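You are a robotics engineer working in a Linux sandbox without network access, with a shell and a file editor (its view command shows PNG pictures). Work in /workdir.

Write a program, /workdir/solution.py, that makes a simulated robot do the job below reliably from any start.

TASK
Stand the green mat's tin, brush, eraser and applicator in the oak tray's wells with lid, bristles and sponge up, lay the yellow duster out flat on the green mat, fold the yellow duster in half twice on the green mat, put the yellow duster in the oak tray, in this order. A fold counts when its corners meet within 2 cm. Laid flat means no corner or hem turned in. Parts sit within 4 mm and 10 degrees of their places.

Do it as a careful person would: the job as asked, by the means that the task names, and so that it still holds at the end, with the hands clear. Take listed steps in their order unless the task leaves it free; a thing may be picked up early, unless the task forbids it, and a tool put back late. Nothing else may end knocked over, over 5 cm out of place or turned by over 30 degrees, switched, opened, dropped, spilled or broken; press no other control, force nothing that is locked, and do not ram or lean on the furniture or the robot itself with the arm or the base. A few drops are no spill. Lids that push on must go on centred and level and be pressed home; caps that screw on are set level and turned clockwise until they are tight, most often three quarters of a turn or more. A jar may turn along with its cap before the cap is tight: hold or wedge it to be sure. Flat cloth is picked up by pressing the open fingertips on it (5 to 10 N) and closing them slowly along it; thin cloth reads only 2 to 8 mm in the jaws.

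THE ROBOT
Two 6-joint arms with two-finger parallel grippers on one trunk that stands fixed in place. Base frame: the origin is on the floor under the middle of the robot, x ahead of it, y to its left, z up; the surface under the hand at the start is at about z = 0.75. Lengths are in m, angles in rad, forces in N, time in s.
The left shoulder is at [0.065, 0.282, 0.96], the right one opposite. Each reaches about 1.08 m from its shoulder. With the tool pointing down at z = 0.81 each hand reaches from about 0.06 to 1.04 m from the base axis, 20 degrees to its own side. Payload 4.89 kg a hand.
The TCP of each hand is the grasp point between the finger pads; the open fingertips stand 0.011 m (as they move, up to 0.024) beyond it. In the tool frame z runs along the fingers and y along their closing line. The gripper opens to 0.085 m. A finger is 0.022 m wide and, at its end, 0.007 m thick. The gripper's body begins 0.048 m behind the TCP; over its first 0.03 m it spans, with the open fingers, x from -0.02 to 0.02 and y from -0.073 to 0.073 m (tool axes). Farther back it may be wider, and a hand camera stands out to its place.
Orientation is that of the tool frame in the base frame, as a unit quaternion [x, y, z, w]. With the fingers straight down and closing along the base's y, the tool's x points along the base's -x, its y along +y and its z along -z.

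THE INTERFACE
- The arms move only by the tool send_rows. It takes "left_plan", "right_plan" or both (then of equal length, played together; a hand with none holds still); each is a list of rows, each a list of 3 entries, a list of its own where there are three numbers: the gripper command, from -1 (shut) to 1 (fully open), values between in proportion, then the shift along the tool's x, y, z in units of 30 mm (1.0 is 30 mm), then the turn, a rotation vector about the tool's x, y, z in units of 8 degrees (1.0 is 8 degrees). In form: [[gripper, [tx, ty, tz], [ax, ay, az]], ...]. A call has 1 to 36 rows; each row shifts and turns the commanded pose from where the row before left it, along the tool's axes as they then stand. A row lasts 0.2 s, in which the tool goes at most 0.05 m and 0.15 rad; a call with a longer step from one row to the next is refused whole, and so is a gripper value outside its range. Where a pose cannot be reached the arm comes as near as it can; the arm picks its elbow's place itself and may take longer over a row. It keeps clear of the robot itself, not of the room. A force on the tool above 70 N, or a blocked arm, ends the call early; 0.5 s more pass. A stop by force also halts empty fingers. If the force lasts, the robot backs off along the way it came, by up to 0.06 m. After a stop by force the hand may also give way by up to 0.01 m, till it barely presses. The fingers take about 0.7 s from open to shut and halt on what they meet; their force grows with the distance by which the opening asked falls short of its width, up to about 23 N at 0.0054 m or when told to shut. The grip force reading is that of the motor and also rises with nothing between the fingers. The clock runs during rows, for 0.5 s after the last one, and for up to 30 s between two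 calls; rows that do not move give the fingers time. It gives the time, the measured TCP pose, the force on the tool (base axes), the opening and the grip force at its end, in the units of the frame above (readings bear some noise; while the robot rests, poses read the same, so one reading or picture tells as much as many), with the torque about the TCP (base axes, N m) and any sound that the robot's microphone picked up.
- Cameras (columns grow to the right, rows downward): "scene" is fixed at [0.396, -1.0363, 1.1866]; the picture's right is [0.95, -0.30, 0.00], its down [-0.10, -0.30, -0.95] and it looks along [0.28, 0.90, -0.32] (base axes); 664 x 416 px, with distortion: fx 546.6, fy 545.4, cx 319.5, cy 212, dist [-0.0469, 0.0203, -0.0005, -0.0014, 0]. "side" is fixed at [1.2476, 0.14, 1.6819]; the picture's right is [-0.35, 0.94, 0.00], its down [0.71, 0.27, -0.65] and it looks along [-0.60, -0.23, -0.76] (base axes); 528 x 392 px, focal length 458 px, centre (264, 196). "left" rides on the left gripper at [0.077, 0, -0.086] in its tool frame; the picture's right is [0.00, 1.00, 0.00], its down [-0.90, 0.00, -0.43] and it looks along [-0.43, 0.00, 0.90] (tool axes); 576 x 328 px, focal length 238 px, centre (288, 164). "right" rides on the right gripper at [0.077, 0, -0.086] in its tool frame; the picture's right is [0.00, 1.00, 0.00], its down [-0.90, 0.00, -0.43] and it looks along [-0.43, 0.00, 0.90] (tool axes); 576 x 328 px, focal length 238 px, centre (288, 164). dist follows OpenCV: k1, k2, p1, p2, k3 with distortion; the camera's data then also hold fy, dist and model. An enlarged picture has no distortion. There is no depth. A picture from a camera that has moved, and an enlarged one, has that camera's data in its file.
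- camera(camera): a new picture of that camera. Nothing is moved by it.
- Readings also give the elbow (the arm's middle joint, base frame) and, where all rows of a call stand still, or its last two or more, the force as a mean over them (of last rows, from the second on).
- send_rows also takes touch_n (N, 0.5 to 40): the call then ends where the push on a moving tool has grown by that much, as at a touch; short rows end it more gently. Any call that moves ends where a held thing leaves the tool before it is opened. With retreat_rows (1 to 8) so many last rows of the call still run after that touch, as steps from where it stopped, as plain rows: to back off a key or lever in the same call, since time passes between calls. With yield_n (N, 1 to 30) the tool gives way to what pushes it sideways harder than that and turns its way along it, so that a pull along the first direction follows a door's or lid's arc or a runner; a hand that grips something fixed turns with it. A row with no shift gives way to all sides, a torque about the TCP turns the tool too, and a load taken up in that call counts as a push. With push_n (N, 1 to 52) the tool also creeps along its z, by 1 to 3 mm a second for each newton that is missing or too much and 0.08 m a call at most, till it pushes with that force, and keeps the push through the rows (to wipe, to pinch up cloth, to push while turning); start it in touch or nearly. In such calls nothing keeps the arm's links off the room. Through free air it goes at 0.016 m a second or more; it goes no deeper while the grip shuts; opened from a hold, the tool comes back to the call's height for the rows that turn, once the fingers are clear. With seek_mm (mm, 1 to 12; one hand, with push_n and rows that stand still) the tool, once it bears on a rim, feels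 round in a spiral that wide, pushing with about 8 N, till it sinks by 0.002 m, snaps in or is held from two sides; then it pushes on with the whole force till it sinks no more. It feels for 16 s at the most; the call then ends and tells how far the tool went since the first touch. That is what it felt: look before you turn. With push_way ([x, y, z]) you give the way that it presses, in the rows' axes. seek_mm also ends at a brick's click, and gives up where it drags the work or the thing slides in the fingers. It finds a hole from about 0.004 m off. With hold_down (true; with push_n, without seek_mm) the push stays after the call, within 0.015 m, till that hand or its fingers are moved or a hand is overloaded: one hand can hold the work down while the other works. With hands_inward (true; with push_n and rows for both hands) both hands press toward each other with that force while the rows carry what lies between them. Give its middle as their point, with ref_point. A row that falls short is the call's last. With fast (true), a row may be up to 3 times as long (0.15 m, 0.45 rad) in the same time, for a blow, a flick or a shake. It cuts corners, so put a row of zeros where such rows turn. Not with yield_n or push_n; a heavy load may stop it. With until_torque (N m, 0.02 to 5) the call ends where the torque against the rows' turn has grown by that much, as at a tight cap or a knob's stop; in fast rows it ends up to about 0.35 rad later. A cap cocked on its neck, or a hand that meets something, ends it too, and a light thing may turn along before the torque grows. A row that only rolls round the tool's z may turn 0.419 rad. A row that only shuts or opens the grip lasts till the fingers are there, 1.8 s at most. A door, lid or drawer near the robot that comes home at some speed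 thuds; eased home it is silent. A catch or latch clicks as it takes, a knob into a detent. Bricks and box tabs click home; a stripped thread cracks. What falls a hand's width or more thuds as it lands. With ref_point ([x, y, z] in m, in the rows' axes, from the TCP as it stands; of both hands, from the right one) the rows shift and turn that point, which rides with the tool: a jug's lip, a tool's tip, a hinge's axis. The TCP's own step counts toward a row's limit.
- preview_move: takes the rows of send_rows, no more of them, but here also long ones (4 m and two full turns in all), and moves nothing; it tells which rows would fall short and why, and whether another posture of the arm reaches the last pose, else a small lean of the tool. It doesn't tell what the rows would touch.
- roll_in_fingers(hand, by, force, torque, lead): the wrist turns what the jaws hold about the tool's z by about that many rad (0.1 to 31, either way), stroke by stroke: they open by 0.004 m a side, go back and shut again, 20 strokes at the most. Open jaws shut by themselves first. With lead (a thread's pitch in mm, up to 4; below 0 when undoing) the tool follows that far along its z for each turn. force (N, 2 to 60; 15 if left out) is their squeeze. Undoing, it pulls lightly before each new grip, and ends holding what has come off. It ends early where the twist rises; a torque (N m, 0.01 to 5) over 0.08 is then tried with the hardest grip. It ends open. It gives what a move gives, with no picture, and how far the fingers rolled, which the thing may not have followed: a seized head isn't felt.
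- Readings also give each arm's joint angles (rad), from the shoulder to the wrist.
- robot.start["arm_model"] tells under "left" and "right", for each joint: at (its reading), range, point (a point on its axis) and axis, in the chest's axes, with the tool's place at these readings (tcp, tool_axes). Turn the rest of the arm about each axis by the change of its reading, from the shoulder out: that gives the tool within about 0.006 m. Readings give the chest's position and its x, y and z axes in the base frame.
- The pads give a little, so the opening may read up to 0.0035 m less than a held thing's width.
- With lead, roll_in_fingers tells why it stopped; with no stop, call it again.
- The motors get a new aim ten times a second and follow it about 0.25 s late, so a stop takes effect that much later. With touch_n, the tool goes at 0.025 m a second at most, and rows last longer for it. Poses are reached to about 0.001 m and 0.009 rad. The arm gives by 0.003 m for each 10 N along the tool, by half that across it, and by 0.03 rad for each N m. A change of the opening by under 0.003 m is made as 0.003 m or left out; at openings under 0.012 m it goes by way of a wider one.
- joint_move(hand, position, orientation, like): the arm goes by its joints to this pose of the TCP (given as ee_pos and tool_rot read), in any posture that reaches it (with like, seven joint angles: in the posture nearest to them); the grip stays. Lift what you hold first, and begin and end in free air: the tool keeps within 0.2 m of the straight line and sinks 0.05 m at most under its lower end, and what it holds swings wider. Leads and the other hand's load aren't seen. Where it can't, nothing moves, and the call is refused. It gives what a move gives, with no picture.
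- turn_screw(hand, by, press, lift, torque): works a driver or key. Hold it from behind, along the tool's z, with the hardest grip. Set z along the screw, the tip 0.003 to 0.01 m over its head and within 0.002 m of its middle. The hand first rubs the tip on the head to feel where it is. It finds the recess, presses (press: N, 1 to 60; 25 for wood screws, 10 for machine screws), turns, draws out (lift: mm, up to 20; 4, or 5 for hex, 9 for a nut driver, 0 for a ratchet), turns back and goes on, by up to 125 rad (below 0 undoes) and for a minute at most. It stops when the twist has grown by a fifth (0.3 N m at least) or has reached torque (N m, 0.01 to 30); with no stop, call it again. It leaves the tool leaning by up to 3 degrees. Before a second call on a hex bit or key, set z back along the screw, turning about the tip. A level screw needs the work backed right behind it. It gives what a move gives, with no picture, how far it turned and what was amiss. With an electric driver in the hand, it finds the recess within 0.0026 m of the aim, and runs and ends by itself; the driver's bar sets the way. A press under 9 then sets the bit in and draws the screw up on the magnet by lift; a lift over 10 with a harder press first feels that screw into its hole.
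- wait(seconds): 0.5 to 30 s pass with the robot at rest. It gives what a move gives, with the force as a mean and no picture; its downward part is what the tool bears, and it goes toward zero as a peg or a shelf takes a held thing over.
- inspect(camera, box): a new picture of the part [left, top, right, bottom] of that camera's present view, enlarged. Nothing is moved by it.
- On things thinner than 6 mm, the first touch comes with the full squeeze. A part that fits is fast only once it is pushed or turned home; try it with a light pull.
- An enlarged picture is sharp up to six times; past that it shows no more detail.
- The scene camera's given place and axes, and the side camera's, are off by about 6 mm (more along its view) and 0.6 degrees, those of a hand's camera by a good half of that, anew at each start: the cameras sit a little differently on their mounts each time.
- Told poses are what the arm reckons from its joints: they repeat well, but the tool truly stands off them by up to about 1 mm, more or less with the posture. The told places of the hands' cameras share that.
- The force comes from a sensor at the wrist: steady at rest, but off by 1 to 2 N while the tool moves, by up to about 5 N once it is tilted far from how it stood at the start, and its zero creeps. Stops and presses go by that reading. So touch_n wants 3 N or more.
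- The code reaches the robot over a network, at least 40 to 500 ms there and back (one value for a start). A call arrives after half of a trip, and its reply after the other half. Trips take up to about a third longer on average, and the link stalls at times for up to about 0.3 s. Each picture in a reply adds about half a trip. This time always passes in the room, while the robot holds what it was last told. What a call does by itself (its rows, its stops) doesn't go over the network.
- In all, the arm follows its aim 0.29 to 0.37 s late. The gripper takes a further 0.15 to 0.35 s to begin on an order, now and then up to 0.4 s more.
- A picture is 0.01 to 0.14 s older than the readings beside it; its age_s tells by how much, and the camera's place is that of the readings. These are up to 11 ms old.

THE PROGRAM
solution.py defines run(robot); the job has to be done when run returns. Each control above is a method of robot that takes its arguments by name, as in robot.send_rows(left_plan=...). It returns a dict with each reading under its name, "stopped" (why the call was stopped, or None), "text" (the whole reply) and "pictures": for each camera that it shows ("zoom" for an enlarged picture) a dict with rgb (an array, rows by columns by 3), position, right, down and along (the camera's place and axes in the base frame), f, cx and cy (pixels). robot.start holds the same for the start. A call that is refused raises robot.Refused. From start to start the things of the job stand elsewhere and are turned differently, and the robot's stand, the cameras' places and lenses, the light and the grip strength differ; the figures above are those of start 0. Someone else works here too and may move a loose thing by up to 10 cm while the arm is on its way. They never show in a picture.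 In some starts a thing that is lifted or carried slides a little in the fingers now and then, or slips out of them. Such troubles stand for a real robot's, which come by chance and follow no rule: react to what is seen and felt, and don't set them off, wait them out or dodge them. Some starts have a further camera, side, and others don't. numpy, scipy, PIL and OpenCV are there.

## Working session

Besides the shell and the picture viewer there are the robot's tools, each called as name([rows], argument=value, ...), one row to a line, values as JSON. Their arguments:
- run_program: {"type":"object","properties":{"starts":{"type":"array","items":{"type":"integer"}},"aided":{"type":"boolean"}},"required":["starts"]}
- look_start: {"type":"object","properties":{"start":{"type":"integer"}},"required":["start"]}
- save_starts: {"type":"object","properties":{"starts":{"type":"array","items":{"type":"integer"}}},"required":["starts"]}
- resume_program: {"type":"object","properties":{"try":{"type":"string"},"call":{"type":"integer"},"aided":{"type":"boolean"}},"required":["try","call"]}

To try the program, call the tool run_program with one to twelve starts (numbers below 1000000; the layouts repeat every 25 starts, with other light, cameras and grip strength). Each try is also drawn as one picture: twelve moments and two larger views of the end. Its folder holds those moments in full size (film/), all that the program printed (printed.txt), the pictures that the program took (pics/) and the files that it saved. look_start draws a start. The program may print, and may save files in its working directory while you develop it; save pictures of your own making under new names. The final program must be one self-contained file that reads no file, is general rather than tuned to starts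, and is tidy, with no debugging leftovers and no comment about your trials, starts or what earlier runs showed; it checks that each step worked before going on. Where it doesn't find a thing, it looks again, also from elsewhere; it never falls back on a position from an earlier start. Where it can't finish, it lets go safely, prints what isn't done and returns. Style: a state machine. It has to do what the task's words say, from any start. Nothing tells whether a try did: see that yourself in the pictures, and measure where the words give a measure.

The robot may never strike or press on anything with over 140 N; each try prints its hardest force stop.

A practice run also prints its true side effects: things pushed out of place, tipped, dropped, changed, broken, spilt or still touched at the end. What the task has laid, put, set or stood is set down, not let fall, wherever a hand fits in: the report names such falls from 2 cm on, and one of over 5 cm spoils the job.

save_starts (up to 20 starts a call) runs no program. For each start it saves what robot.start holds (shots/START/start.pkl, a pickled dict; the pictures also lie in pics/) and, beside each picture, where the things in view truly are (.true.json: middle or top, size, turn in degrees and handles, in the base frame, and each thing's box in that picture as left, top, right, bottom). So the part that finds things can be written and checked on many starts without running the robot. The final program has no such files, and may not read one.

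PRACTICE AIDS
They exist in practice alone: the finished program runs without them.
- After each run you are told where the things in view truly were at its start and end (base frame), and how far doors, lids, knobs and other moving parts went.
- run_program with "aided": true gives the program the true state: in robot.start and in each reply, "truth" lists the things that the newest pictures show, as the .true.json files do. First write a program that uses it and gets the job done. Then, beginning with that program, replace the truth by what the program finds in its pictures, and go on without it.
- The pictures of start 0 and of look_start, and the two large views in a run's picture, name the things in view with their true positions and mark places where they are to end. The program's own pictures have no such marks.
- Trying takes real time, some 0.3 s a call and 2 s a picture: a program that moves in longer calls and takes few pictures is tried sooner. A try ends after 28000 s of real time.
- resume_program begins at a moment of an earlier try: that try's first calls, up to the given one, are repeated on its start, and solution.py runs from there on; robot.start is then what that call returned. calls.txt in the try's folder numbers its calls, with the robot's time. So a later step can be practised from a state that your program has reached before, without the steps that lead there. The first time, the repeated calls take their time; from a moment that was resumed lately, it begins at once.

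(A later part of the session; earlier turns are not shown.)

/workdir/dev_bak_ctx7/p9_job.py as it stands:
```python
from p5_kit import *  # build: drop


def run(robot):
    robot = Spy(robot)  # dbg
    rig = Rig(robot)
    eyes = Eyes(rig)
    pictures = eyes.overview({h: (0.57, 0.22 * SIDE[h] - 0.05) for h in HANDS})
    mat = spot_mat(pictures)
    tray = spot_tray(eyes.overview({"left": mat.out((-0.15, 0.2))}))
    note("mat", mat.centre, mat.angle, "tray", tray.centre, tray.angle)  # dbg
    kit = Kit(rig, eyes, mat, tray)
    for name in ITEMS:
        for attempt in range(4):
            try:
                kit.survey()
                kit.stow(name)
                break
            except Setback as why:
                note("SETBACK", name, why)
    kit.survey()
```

```bash
cd /workdir; ls; wc -l dev/p*.py
```

```text
dev
dev_bak_ctx5
dev_bak_ctx7
dev_bak_ctx8
pics
runs
shots
solution.py
start0
tools_show.py
  188 dev/p1_motion.py
  152 dev/p2_vision.py
  187 dev/p3_shapes.py
   94 dev/p4_eyes.py
  246 dev/p5_kit.py
  111 dev/p6_outline.py
  205 dev/p7_cloth.py
  382 dev/p8_duster.py
  162 dev/p9_job.py
    8 dev/pa.py
   40 dev/pc.py
    8 dev/pic.py
 1783 total
```

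```bash
cd /workdir/dev; cat p1_motion.py p9_job.py
```

```text
import contextlib
import math

import cv2
import numpy as np
from scipy import ndimage, optimize
from scipy.spatial.transform import Rotation

# ---------------------------------------------------------------- geometry

HANDS = ("left", "right")
OTHER = {"left": "right", "right": "left"}
SIDE = {"left": 1.0, "right": -1.0}
SHOULDER = {h: np.array([0.06, 0.42 * SIDE[h], 0.96]) for h in HANDS}
WRIST_OFFSET, WRIST_LINK, TOOL_LENGTH = 0.134, 0.100, 0.242
MAX_SPAN = 0.800            # shoulder to wrist, a little short of a straight elbow
MAX_ROLL = 2.95             # of the last joint
OPEN = 0.085
UP = np.array([0.0, 0.0, 1.0])
CAMERA_AT = np.array([0.077, 0.0, -0.086])
CAMERA_AXES = Rotation.from_euler("zy", [math.pi / 2, -0.445]).as_matrix()   # right, down, along
CAMERA_PITCH = 0.445  # build: drop


def unit(v):
    v = np.asarray(v, float)
    return v / max(np.linalg.norm(v), 1e-12)


def capped(v, length):
    return unit(v) * min(np.linalg.norm(v), length)


def heading(v):
    return math.atan2(v[1], v[0])


def along(angle):
    return np.array([math.cos(angle), math.sin(angle)])


def across(v):
    return np.array([-v[1], v[0]])


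def at(xy, z):
    return np.array([xy[0], xy[1], z])


def wrap(angle, period=2 * math.pi):
    return (angle + period / 2) % period - period / 2


def apart(a, b):
    return float(np.linalg.norm(np.asarray(a) - np.asarray(b)))


def turn(rotvec):
    return Rotation.from_rotvec(rotvec).as_matrix()


def tool(yaw=0.0, lean=(0.0, 0.0)):
    """Fingers down, camera behind the heading `yaw`, then the tips leant along `lean` (rad)."""
    return turn([lean[1], -lean[0], 0.0]) @ turn(UP * yaw) @ np.diag([-1.0, 1.0, -1.0])


def fingertip(gap):
    """How far the fingertips stand beyond the TCP at this opening."""
    return float(np.interp(gap, [0, 0.02, 0.04, 0.06, OPEN], [0.0239, 0.0241, 0.0222, 0.0187, 0.011]))


def posture(hand, p, rot):
    """Shoulder-to-wrist span, last joint's angle and distance from the wrist's singularity."""
    w = p - TOOL_LENGTH * rot[:, 2] - SHOULDER[hand]
    swing = heading(w) + SIDE[hand] * math.asin(min(1.0, WRIST_OFFSET / math.hypot(w[0], w[1])))
    ahead, normal = at(along(swing), 0), at(across(along(swing)), 0)
    link = np.cross(rot[:, 2], normal)
    freedom = np.linalg.norm(link)
    elbow_side = w - WRIST_LINK * link / freedom
    roll = math.atan2(link @ rot[:, 1], -link @ rot[:, 0])
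    return math.hypot(elbow_side @ ahead, elbow_side[2]), roll, freedom


def reachable(hand, p, rot):
    span, roll, freedom = posture(hand, p, rot)
    return 0.2 < span <= MAX_SPAN and abs(roll) <= MAX_ROLL and freedom > 0.3


def outward(hand, p):
    return unit((np.asarray(p)[:2] - SHOULDER[hand][:2]))


def reaching(hand, p, yaw, lean=(0.0, 0.0)):
    """The tool's axes for `yaw` and `lean`, leant outward as far as it takes to reach p."""
    for extra in np.arange(0.0, 1.5, 0.02):
        rot = tool(yaw, np.asarray(lean) + extra * outward(hand, p))
        if posture(hand, p, rot)[0] <= MAX_SPAN:
            break
    return rot


def segment(hand, start, goal, step, rows=None):
    """Poses on the straight way between two poses, rolling the way that the last joint allows."""
    (p, rot), (q, end) = start, goal
    axis = np.cross(rot[:, 2], end[:, 2])
    swing = unit(axis) * math.atan2(np.linalg.norm(axis), rot[:, 2] @ end[:, 2])
    rest = (turn(swing) @ rot).T @ end
    twist = math.atan2(rest[1, 0], rest[0, 0])
    rolled = posture(hand, q, end)[1] - posture(hand, p, rot)[1]
    twist += 2 * math.pi * round((rolled - twist) / (2 * math.pi))
    angle = math.hypot(np.linalg.norm(swing), twist)
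    n = rows or max(1, math.ceil(apart(p, q) / step), math.ceil(angle / 0.14))
    return [(p + (q - p) * k / n, turn(swing * k / n) @ rot @ turn(UP * twist * k / n))
            for k in range(1, n + 1)]


# ---------------------------------------------------------------- the robot

class Setback(Exception):
    """A step did not turn out as planned."""


class Rig:
    """Absolute moves and pictures on top of the robot's relative rows."""

    def __init__(self, robot):
        self.robot = robot
        self.reply = robot.start
        self.aim = {h: self.pose(h) for h in HANDS}
        self.asked = {h: min(OPEN, self.gap(h)) for h in HANDS}

    def pose(self, hand):
        return (np.array(self.reply[hand + "_ee_pos"], float),
                Rotation.from_quat(self.reply[hand + "_tool_rot"]).as_matrix())

    def gap(self, hand):
        return float(self.reply[hand + "_finger_gap"])

    def force(self, hand):
        return np.array(self.reply[hand + "_wrist_force"], float)

    def play(self, paths, gaps=None, **options):
        """Run lists of poses (and openings), one row each; returns why it stopped, or None."""
        count = max(len(path) for path in paths.values())
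        for first in range(0, count, 36):
            plans = {}
            for hand, path in paths.items():
                plans[hand + "_plan"] = plan = []
                for k in range(first, min(first + 36, count)):
                    (p, rot), (q, end) = self.aim[hand], path[min(k, len(path) - 1)]
                    if gaps and hand in gaps:
                        self.asked[hand] = gaps[hand][min(k, len(gaps[hand]) - 1)]
                    shift, twist = capped(rot.T @ (q - p), 0.049), capped(Rotation.from_matrix(rot.T @ end).as_rotvec(), 0.149)
                    plan.append([float(np.clip(2 * self.asked[hand] / OPEN - 1, -1, 1)),
                                 (shift / 0.03).tolist(), (twist / math.radians(8)).tolist()])
                    self.aim[hand] = (p + rot @ shift, rot @ turn(twist))
            self.reply = self.robot.send_rows(**plans, **options)
            stopped = self.reply["stopped"]
            for hand in paths:
                if stopped or "push_n" in options or apart(self.aim[hand][0], self.pose(hand)[0]) > 0.006:
                    self.aim[hand] = self.pose(hand)
            if stopped:
                return stopped
        return None

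    def route(self, ways, step=0.045):
        """Rows through each hand's list of poses; the hands pass their poses together."""
        paths = {hand: [] for hand in ways}
        for k in range(max(len(poses) for poses in ways.values())):
            legs = {hand: (paths[hand][-1] if paths[hand] else self.aim[hand], poses[min(k, len(poses) - 1)])
                    for hand, poses in ways.items()}
            rows = max(len(segment(hand, *leg, step)) for hand, leg in legs.items())
            for hand, leg in legs.items():
                paths[hand] += segment(hand, *leg, step, rows)
        return paths

    def go(self, hand, *poses, step=0.045, gap=None, **options):
        return self.play(self.route({hand: poses}, step), None if gap is None else {hand: [gap]}, **options)

    def fingers(self, hands, gaps):
        return self.play({h: [self.aim[h]] * len(gaps) for h in hands}, {h: gaps for h in hands})

    def settle(self, hand, pose):
        """Brings the hand to a pose and takes out most of what the arm sags by."""
        self.go(hand, pose, pose, pose, pose)
        miss = pose[0] - self.pose(hand)[0]
        if 0.0005 < np.linalg.norm(miss) < 0.006:
            self.go(hand, *[(pose[0] + 0.7 * miss, pose[1])] * 3)
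from p8_duster import *  # build: drop


# ---------------------------------------------------------------- the job

class Job:
    """The job as a state machine: each state does one step, checks it, and gives the state that comes next."""

    def __init__(self, robot):
        self.rig = Rig(robot)
        self.eyes = Eyes(self.rig)
        self.kit = self.duster = None
        self.visits = {}
        self.shape = None           # the duster's frame, size and corners, when it lies square
        self.heading = 0.0          # of the duster's edges, as last laid
        self.lays = 0               # since it last hung by a corner
        self.undone = ["the kit is not in its wells", "the duster is not laid flat",
                       "the duster is not folded twice", "the duster is not in the tray"]
        self.reached = 0
        # For each state: how often it may be tried, and the state that follows a setback in it.
        self.rules = {
            self.survey: (6, self.survey),
            self.stow: (20, self.stow),
            self.check_kit: (6, self.check_kit),
            self.prepare: (4, self.prepare),
            self.spread: (9, self.spread),
            self.lay_out: (24, self.lay_out),
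            self.smooth: (10, self.lay_out),
            self.fold: (5, self.lay_out),
            self.put_away: (6, self.find_stack),
            self.find_stack: (6, self.spread),
            self.check_tray: (8, self.spread),
            self.finish: (3, self.finish),
        }

    def run(self):
        state = self.survey
        while state:
            limit, fallback = self.rules[state]
            self.visits[state] = self.visits.get(state, 0) + 1
            if self.visits[state] > limit:
                break
            note("STATE", state.__name__)  # dbg
            try:
                state = state()
            except (Setback, self.rig.robot.Refused) as why:
                print(f"{state.__name__}: {why}")
                note("SETBACK", why); self.duster and truth(self.rig, "setback")  # dbg
                self.free_hands()
                state = fallback
        with contextlib.suppress(Setback, self.rig.robot.Refused):
            self.eyes.rest()
        for part in self.undone[self.reached:]:
            print("Not done:", part)

    def free_hands(self):
        with contextlib.suppress(Setback, self.rig.robot.Refused):
            if self.duster:
                self.duster.let_go()

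    def survey(self):
        """Finds the mat and the tray, each time from other places."""
        shift = np.array([(0.0, 0.0), (0.06, -0.1), (0.06, 0.1)][(self.visits[self.survey] - 1) % 3])
        mat = spot_mat(self.eyes.overview({hand: shift + (0.57, 0.22 * SIDE[hand] - 0.05) for hand in HANDS}))
        tray = mat and spot_tray(self.eyes.overview({"left": mat.out(shift + (-0.15, 0.2))}))
        if not tray:
            raise Setback("the mat and the tray were not both found")
        note("mat", mat.centre, mat.angle, "tray", tray.centre, tray.angle)  # dbg
        self.kit = Kit(self.rig, self.eyes, mat, tray)
        return self.stow

    def stow(self):
        name = next(name for name in ITEMS if name not in self.kit.stowed)
        self.kit.survey()
        self.kit.stow(name)
        return self.stow if len(self.kit.stowed) < len(ITEMS) else self.check_kit

    def check_kit(self):
        self.reached = 1
        return self.prepare

    def prepare(self):
        """Gets both cameras and the chart of the mat ready for the duster."""
        for hand in HANDS:
            self.kit.calibrate(hand)
        self.duster = Duster(self.rig, self.eyes, self.kit)
        self.duster.chart_mat()
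        import pickle; pickle.dump((self.eyes.error, self.eyes.balance, {h: self.rig.robot.start["pictures"][h] for h in HANDS}, (self.kit.mat.centre, self.kit.mat.angle), (self.kit.tray.centre, self.kit.tray.angle), self.duster.floor.rgb, self.duster.room), open("state.pkl", "wb"))  # dbg
        return self.spread

    def spread(self):
        """Opens the duster out in the air and lays it down as a triangle."""
        self.reached, self.lays, self.heading = 1, 0, self.kit.mat.angle
        self.duster.lay_diagonal(self.duster.pick_up(by_tip=self.visits[self.spread] % 3 > 0))
        return self.lay_out

    def lay_out(self):
        """Lays the duster out by a hem, unless it lies flat on the mat already."""
        duster, self.reached = self.duster, 1
        duster.see(0.2, self.heading)
        self.shape = duster.square(HEM, self.kit.mat.angle + 0.3, 0.016)
        if self.shape and duster.on_mat(self.shape[2]) and self.lays:
            return self.smooth
        return self.lay_again()

    def lay_again(self):
        hem = self.duster.best_hem()
        if hem is None or self.lays >= 5:
            return self.spread
        self.lays += 1
        self.heading = self.duster.lay_by_hem(hem)
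        return self.lay_out

    def smooth(self):
        """Presses the corners down and checks that no corner or hem is turned in."""
        duster, (frame, _, corners) = self.duster, self.shape
        for corner in corners:
            duster.smooth(corner, unit(frame.centre - corner))
        duster.see(0.18, frame.angle)
        self.shape = duster.square(HEM, frame.angle, 0.009)
        if not self.shape or not duster.on_mat(self.shape[2]):
            return self.lay_again()
        self.reached = 2
        return self.fold

    def fold(self):
        duster, self.lays = self.duster, 0
        duster.take_double_corner(duster.fold_across(self.shape[2]))
        duster.fold_along()
        return self.find_stack

    def find_stack(self):
        """Checks that the duster lies folded on the mat."""
        duster = self.duster
        duster.see(0.1, self.kit.mat.angle)
        self.shape = duster.square(HEM / 2, self.kit.mat.angle, 0.016)
        if not self.shape or not duster.on_mat(self.shape[2]):
            return self.spread
        self.reached = 3
        return self.put_away

    def put_away(self):
        self.kit.refit_tray("left")
        self.duster.put_away(*self.shape[:2])
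        return self.check_tray

    def check_tray(self):
        duster = self.duster
        duster.see(0.11, self.kit.tray.angle)
        self.shape = duster.square(HEM / 2, self.kit.tray.angle, 0.018)
        if not self.shape:
            return self.spread
        return self.finish

    def finish(self):
        self.reached = 4
        return None


def run(robot):
    robot = Spy(robot)  # dbg
    Job(robot).run()
```

```bash
cd /workdir/dev; cat p6_outline.py p7_cloth.py
```

```text
from p5_kit import *  # build: drop


# ---------------------------------------------------------------- seeing the duster

HEM = 0.294


class Corner:
    """A convex corner of an outline, with the ways along its two edges."""

    def __init__(self, point, back, forth):
        self.point, self.back, self.forth = point, unit(back), unit(forth)
        self.angle = math.acos(np.clip(self.back @ self.forth, -1, 1))
        self.inward = unit(self.back + self.forth)


class Hem:
    """Two corners that a hem seems to join, as the hands would share them, and how much speaks against it."""

    def __init__(self, first, second, bow):
        way = unit(second.point - first.point)
        self.inward, self.length = across(way), apart(first.point, second.point)
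        self.corners = dict(zip(HANDS, sorted((first, second), key=lambda corner: corner.point @ (0.5, -1.0))))
        self.angle = heading(-across(self.corners["left"].point - self.corners["right"].point))
        self.flaw = abs(self.length - HEM) + bow + 0.03 * max(abs(corner.angle - math.pi / 2) for corner in (first, second))

    def spot(self, hand, aside, inside):
        return self.corners[hand].point - SIDE[hand] * aside * across(along(self.angle)) + inside * self.inward


class Outline:
    """The duster's outline from above, anticlockwise in steps of a millimetre."""

    def __init__(self, blob):
        self.blob, self.centre, self.area = blob, blob.centre, blob.area
        ring = blob.outline if cv2.contourArea(np.float32(blob.outline), True) > 0 else blob.outline[::-1]
        ring = ndimage.gaussian_filter1d(ring, 1.0, axis=0, mode="wrap")
        run = np.cumsum(np.linalg.norm(ring - np.roll(ring, 1, 0), axis=1))
        self.line = np.column_stack([np.interp(np.arange(0, run[-1], 0.001), run, v, period=run[-1]) for v in ring.T])
        self.in_view = blob.chart.value(ndimage.binary_erosion(blob.chart.seen, iterations=5), self.line) > 0.5

    def corners(self, arm, widest):
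        """The corners narrower than `widest` between chords of the length `arm`, by their places in the line."""
        steps = round(arm * 1000)
        back, forth = (np.roll(self.line, k, 0) - self.line for k in (steps, -steps))
        angle = (np.arctan2(*back.T[::-1]) - np.arctan2(*forth.T[::-1])) % (2 * math.pi)
        peaks = (angle == ndimage.minimum_filter1d(angle, 2 * steps, mode="wrap")) & (angle < widest) & self.in_view
        return {int(k): Corner(self.line[k], back[k], forth[k]) for k in np.flatnonzero(peaks)}

    def hems(self):
        corners, found = self.corners(0.03, 2.3), []
        for i, first in corners.items():
            for j, second in corners.items():
                if -0.075 < apart(first.point, second.point) - HEM < 0.03:
                    between = np.roll(self.line, -i, 0)[:(j - i) % len(self.line)]
                    bow = np.abs((between - first.point) @ across(unit(second.point - first.point))).max()
                    if bow < 0.04:
                        found.append(Hem(first, second, bow))
        return found

    def box(self, angle):
        """The frame and size of the rectangle, turned by about `angle`, that the edges follow, and its corners.

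        The corners are the outline's own, near right first and then anticlockwise.
        """
        frame = Frame(self.blob.frame.centre, angle + wrap(self.blob.frame.angle - angle, math.pi / 2))
        for _ in range(2):
            local = frame.into(self.line)
            scaled = local / np.abs(local).max(0)
            sides, slopes = [], []
            for axis, sign in ((0, -1), (0, 1), (1, -1), (1, 1)):
                side = local[(sign * scaled[:, axis] > 0.5) & (np.abs(scaled[:, 1 - axis]) < 0.8)]
                slope, level = np.polyfit(side[:, 1 - axis], side[:, axis], 1) if len(side) > 5 else (0.0, 0.0)
                sides.append(level)
                slopes.append(slope if axis else -slope)
            sides = np.reshape(sides, (2, 2))
            frame = Frame(frame.out(sides.mean(1)), frame.angle + np.mean(slopes))
        local = frame.into(self.line)
        corners = np.array([local[(local @ way).argmax()] for way in ((-1, -1), (1, -1), (1, 1), (-1, 1))])
        return frame, sides[:, 1] - sides[:, 0] + self.blob.chart.cell, corners


def spot_duster(pictures, tray, centre, half, z, cell=0.001):
    """The largest yellow patch round `centre`, with its pale sheen, if it is large enough for the duster."""
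    chart = Chart(pictures, centre, half, z, cell)
    near = cv2.dilate(cv2.morphologyEx(np.uint8(chart.yellow), cv2.MORPH_OPEN, chart.disc(0.002)), chart.disc(0.012)) > 0
    sheen = near & chart.seen & (chart.warm > 0.03) & (chart.cool < -0.25) & (TRAY.beyond(tray.into(chart.xy)) > 0.02)
    blobs = chart.blobs(chart.yellow | sheen, close=0.002)
    return blobs[0] if blobs and blobs[0].area > 0.007 else None


def lowest_tip(picture, near):
    """The sight line to the lowest point of the cloth that hangs about the point `near`, or None."""
    count, labels = cv2.connectedComponents(np.uint8(is_yellow(*tints(picture.rgb)[:2]) & (picture.free > 0)))
    rays = picture.rays(np.moveaxis(np.indices(labels.shape)[::-1], 0, -1) + 0.5)
    facing = at(unit((near - picture.position)[:2]), 0)
    points = picture.position + rays * ((near - picture.position) @ facing / (rays @ facing))[..., None]
    within = (np.linalg.norm(points[..., :2] - near[:2], axis=-1) < 0.18) & (points[..., 2] > picture.position[2] - 0.05)
    sizes = np.bincount(labels[within], minlength=count)[1:]
    if count < 2 or sizes.max() < 60:
        return None
    cloth = within & np.isin(labels, 1 + np.flatnonzero(sizes > 0.2 * sizes.max()))
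    bottom = cloth & (points[..., 2] < points[cloth][:, 2].min() + 0.002)
    return picture.position, points[bottom][points[bottom][:, 2].argmin()]


def meeting(lines):
    """The point nearest to sight lines, each given by its camera and a point on it; near views count more."""
    weights = [(np.eye(3) - np.outer(unit(q - p), unit(q - p))) / apart(p, q) ** 2 for p, q in lines]
    return np.linalg.solve(sum(weights), sum(w @ p for w, (p, _) in zip(weights, lines)))
from p6_outline import *  # build: drop


# ---------------------------------------------------------------- holding the duster

HANG_Z = 1.29               # of the fingertips that hold it by one corner
INSET = 0.013               # of a pinch from the side hem
# Pinches at a corner, from the neatest to the surest: how far along the hem, how far inside it, and how wide.
PINCHES = ((INSET, 0.015, 0.036), (0.016, 0.030, 0.044), (0.035, 0.036, 0.054))
BITE = 0.034                # of a pinch from the fold that it takes up


def tipped(hand, tip, yaw, leans, gap=0.0):
    """The pose with the fingertips at `tip` for the first of `leans` in reach, and that lean's rank from 0 to 1."""
    for k, lean in enumerate(leans):
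        rot = tool(yaw, lean)
        p = tip - fingertip(gap) * rot[:, 2]
        if posture(hand, p, rot)[0] <= MAX_SPAN:
            return (p, rot), k / len(leans)
    return (p, rot), 1.0


def leant(hand, tip, yaw, lean):
    """As `tipped`, for one lean, to which as much of an outward lean is added as it takes to reach."""
    return tipped(hand, tip, yaw, [lean + t * outward(hand, tip) for t in np.arange(0.0, 1.3, 0.02)])


def squarely(hand, tip, yaw):
    """As `leant` for an upright tool, but turned so that, however it leans, its pads still stand along `yaw`."""
    (_, rot), _ = leant(hand, tip, yaw, np.zeros(2))
    return leant(hand, tip, yaw - wrap(heading(-rot[:, 0]) - yaw), np.zeros(2))


def laying_leans(hand, tip, way, least):
    """Leans from `least` along `way` on, first further that way and then round toward the arm's reach."""
    swing = wrap(heading(outward(hand, tip)) - heading(way))
    most = max(least, 1.0 * math.cos(swing))
    first = [size * way for size in np.arange(least, most, 0.03)]
    return first + [(1 - t) * most * way + t * 1.25 * outward(hand, tip) for t in np.linspace(0, 1, 30)]


def pinch_pose(hand, xy, yaw, z, gap, tilt=(0.0, 0.0)):
    """The pose with both fingertips on the level z, leant about their closing line only; also gives the lean."""
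    way = along(yaw) * np.sign(along(yaw) @ outward(hand, xy))
    for lean in np.arange(0.0, 0.9, 0.03):
        rot = tool(yaw, lean * way + tilt)
        p = at(xy + way * min(0.008, 0.08 * lean), z + 0.011 * math.sin(lean)) - fingertip(gap) * rot[:, 2]
        if posture(hand, p + 0.02 * UP, rot)[0] <= MAX_SPAN:
            break
    return (p, rot), lean


class Pair:
    """Both hands on one line of the cloth: their distance from its middle and their yaws from its heading."""

    def __init__(self, half, twists):
        self.half, self.twists = half, twists

    def poses(self, x, y, z, angle, lean):
        """Each hand's pose and strain, with the line's middle at x, y, z and the tips leant along `angle`."""
        way, found = along(angle), {}
        for hand in HANDS:
            tip = at((x, y) + SIDE[hand] * self.half * across(way), z)
            leans = laying_leans(hand, tip, way if lean >= 0 else -way, abs(lean))
            found[hand] = tipped(hand, tip, angle + self.twists[hand], leans)
        return found


class Hands:
    """The ways in which the fingers take, move and leave the cloth."""

    def __init__(self, rig, eyes, kit):
        self.rig, self.eyes, self.kit = rig, eyes, kit

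    def holds(self, hand):
        return self.rig.asked[hand] == 0 and self.rig.gap(hand) > 0.0008

    def holding(self, *hands):
        if not all(self.holds(hand) for hand in hands):
            raise Setback("the duster is not in the fingers")

    def tips(self, hand):
        p, rot = self.rig.pose(hand)
        return p + rot[:, 2] * fingertip(0.0)

    def move(self, ways, step=0.03):
        stopped = self.rig.play(self.rig.route(ways, step))
        if stopped:
            raise Setback(f"a hand was stopped: {stopped}")

    def shift(self, hands, *shifts, step=0.02):
        self.move({h: [(self.rig.aim[h][0] + s, self.rig.aim[h][1]) for s in shifts] for h in hands}, step)

    def touch_down(self, poses, gaps):
        """Brings open fingertips from above to their poses."""
        above = {h: (p + 0.04 * UP, rot) for h, (p, rot) in poses.items()}
        if not any(self.holds(hand) for hand in HANDS):
            self.eyes.travel(above, max(gaps.values()))
        self.rig.play(self.rig.route({h: [pose] * 3 for h, pose in above.items()}), {h: [gap] for h, gap in gaps.items()})
        self.move({h: [pose] for h, pose in poses.items()}, 0.012)

    def pinch(self, tries, yaws):
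        """Presses the fingertips on the cloth, shuts them along it and lifts a little to try the hold.

        Each hand goes through its `tries`, a place and an opening each, until it has a hold.
        """
        rig = self.rig
        for k in range(max(map(len, tries.values()))):
            grips = {h: tries[h][k] for h in tries if k < len(tries[h]) and not self.holds(h)}
            if not grips:
                break
            self.touch_down({h: pinch_pose(h, xy, yaws[h], self.kit.level(xy) + 0.002, gap)[0] for h, (xy, gap) in grips.items()},
                            {h: gap for h, (_, gap) in grips.items()})
            rig.play({h: [rig.aim[h]] * 6 for h in grips},
                     {h: np.array([3, 3, 3, 2, 1, 0]) * gap / 3 for h, (_, gap) in grips.items()}, push_n=7)
            first = [(h, gap, round(pinch_pose(h, xy, yaws[h], MAT_Z, gap)[1], 2), rig.gap(h)) for h, (xy, gap) in grips.items()]  # dbg
            lifted = rig.route({h: [(rig.aim[h][0] + 0.035 * UP, rig.aim[h][1])] * 3 for h in grips}, 0.012)
            if rig.play(lifted):
                rig.play({h: path[-1:] * 3 for h, path in lifted.items()})
            note("pinched", k, first, [rig.gap(h) for h in grips])  # dbg
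        self.holding(*tries)

    def pinch_fold(self, hand, fold, way, yaw):
        """Pins all layers down with one finger, `way` from their fold, and rolls the fold up to it with the other."""
        rig, gap = self.rig, BITE + 0.008
        self.touch_down({hand: pinch_pose(hand, fold + way * (BITE - gap / 2), yaw, MAT_Z + 0.005, gap, way * 0.01)[0]}, {hand: gap})
        rig.play({hand: [rig.aim[hand]] * 4}, push_n=8)
        p, rot = rig.aim[hand]
        gaps = [*np.repeat(np.linspace(gap, 0.012, 9)[1:], 3), *[0.0] * 5]
        rig.play({hand: [(p + at(way * (gap - g) / 2, -0.0026) - rot[:, 2] * (fingertip(g) - fingertip(gap)), rot)
                         for g in gaps]}, {hand: gaps})
        self.shift([hand], *[0.004 * UP] * 3, 0.015 * UP, step=0.005)
        note("fold pinched", hand, rig.gap(hand), self.tips(hand))  # dbg
        self.holding(hand)

    def stroke(self, hand, yaw, way, pull=(0.0, 0.0)):
        """Lowers the shut fingers along a way of x, y and height over the mat, presses, and draws them by `pull`."""
        rig = self.rig
        poses = [pinch_pose(hand, point[:2], yaw, MAT_Z + point[2], 0.0)[0] for point in way]
        self.eyes.travel({hand: poses[0]}, 0.0)
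        self.move({hand: poses[1:]}, 0.006)
        rig.play({hand: [rig.aim[hand]] * 4}, push_n=3.5)
        if any(pull):
            p, rot = rig.aim[hand]
            rig.play({hand: [(p + at(pull, 0) * min(1, k / 5), rot) for k in range(1, 7)]}, push_n=3)
        self.shift([hand], 0.04 * UP)

    def sweep(self, pair, keys, step):
        """Moves a pair of hands through keys of x, y, z, heading and lean."""
        keys, dense = np.array(keys, float), []
        for a, b in zip(keys, keys[1:]):
            count = math.ceil(max(apart(a[:3], b[:3]) + pair.half * abs(b[3] - a[3]), 1e-6) / step)
            dense += [pair.poses(*(a + (b - a) * k / count)) for k in range(1, count + 1)]
        self.move({hand: [poses[hand][0] for poses in dense] for hand in HANDS}, 0.045)
        self.holding(*HANDS)

    def stretch(self, pair, half, key, step):
        """Widens a pair of hands to `half`, or until the cloth between them is taut."""
        pair.half = half
        if self.rig.play(self.rig.route({hand: [pose] for hand, (pose, _) in pair.poses(*key).items()}, step), touch_n=4):
            pair.half = min(half, apart(self.tips("left"), self.tips("right")) / 2)
        note("stretch", half, pair.half)  # dbg

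    def slide_out(self, ways):
        """Opens fingers that lean along each hand's way and draws them back from the cloth."""
        aim = self.rig.aim
        self.rig.fingers(ways, [0.02])
        self.move({h: [(aim[h][0] + at(-back * way, rise), aim[h][1]) for back, rise in ((0.04, 0.016), (0.045, 0.07))]
                   for h, way in ways.items()}, 0.02)

    def reach_under(self, point, azimuth, back, dip=0.445):
        """The pose of a hand that comes from aside, its camera below it, `back` short of the point."""
        rot = tool(azimuth, along(azimuth) * (math.pi / 2 - dip))
        return point - at(along(azimuth), 0) * back, rot

    def take_lowest(self, holder, spot):
        """Hangs the cloth over a spot and takes its lowest tip with the other hand; gives the length between."""
        rig, taker = self.rig, OTHER[holder]
        azimuth = heading(outward(taker, spot)) - SIDE[taker] * 0.7
        yaw, top = azimuth + math.pi, at(spot, HANG_Z)
        hang = tipped(holder, top, yaw, [t * outward(holder, spot) for t in np.arange(0, 1.4, 0.03)])[0]
        p, rot = rig.aim[holder]
        self.move({holder: [(at(p, HANG_Z), reaching(holder, at(p, HANG_Z), heading(-rot[:, 0]))), hang]})
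        self.holding(holder)
        for attempt in range(4):
            tip, lines = top + at(along(yaw) * 0.05, -0.35), []
            aside = min((azimuth - 0.8, azimuth + 0.8), key=lambda a: abs(posture(taker, *self.reach_under(tip, a, 0.2))[0] - 0.5))
            first, last = (azimuth, aside) if attempt % 2 else (aside, azimuth)
            for way, back in ((first, 0.2), (last, 0.2), (last, 0.08)):
                view = self.reach_under(tip + 0.015 * UP, way, back)
                rig.go(taker, view, view, view, gap=0.07)
                line = lowest_tip(self.eyes.look(taker), tip)
                if line is None:
                    raise Setback("the duster is not seen to hang from the hand")
                lines.append(line)
                tip = meeting(lines) if len(lines) > 1 else line[1]
                note("tip", tip, self.rig.pose(taker)[0])  # dbg
            truth(rig, "hanging")  # dbg
            self.move({taker: [self.reach_under(tip + 0.016 * UP, last, -0.005 * (attempt > 1))] * 2}, 0.02)
            rig.fingers([taker], [0.0])
            self.holding(holder)
            if self.holds(taker):
                return apart(top, tip)
            rig.go(taker, self.reach_under(tip, last, 0.2), gap=0.07)
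        raise Setback("the duster's lowest corner was missed")
```

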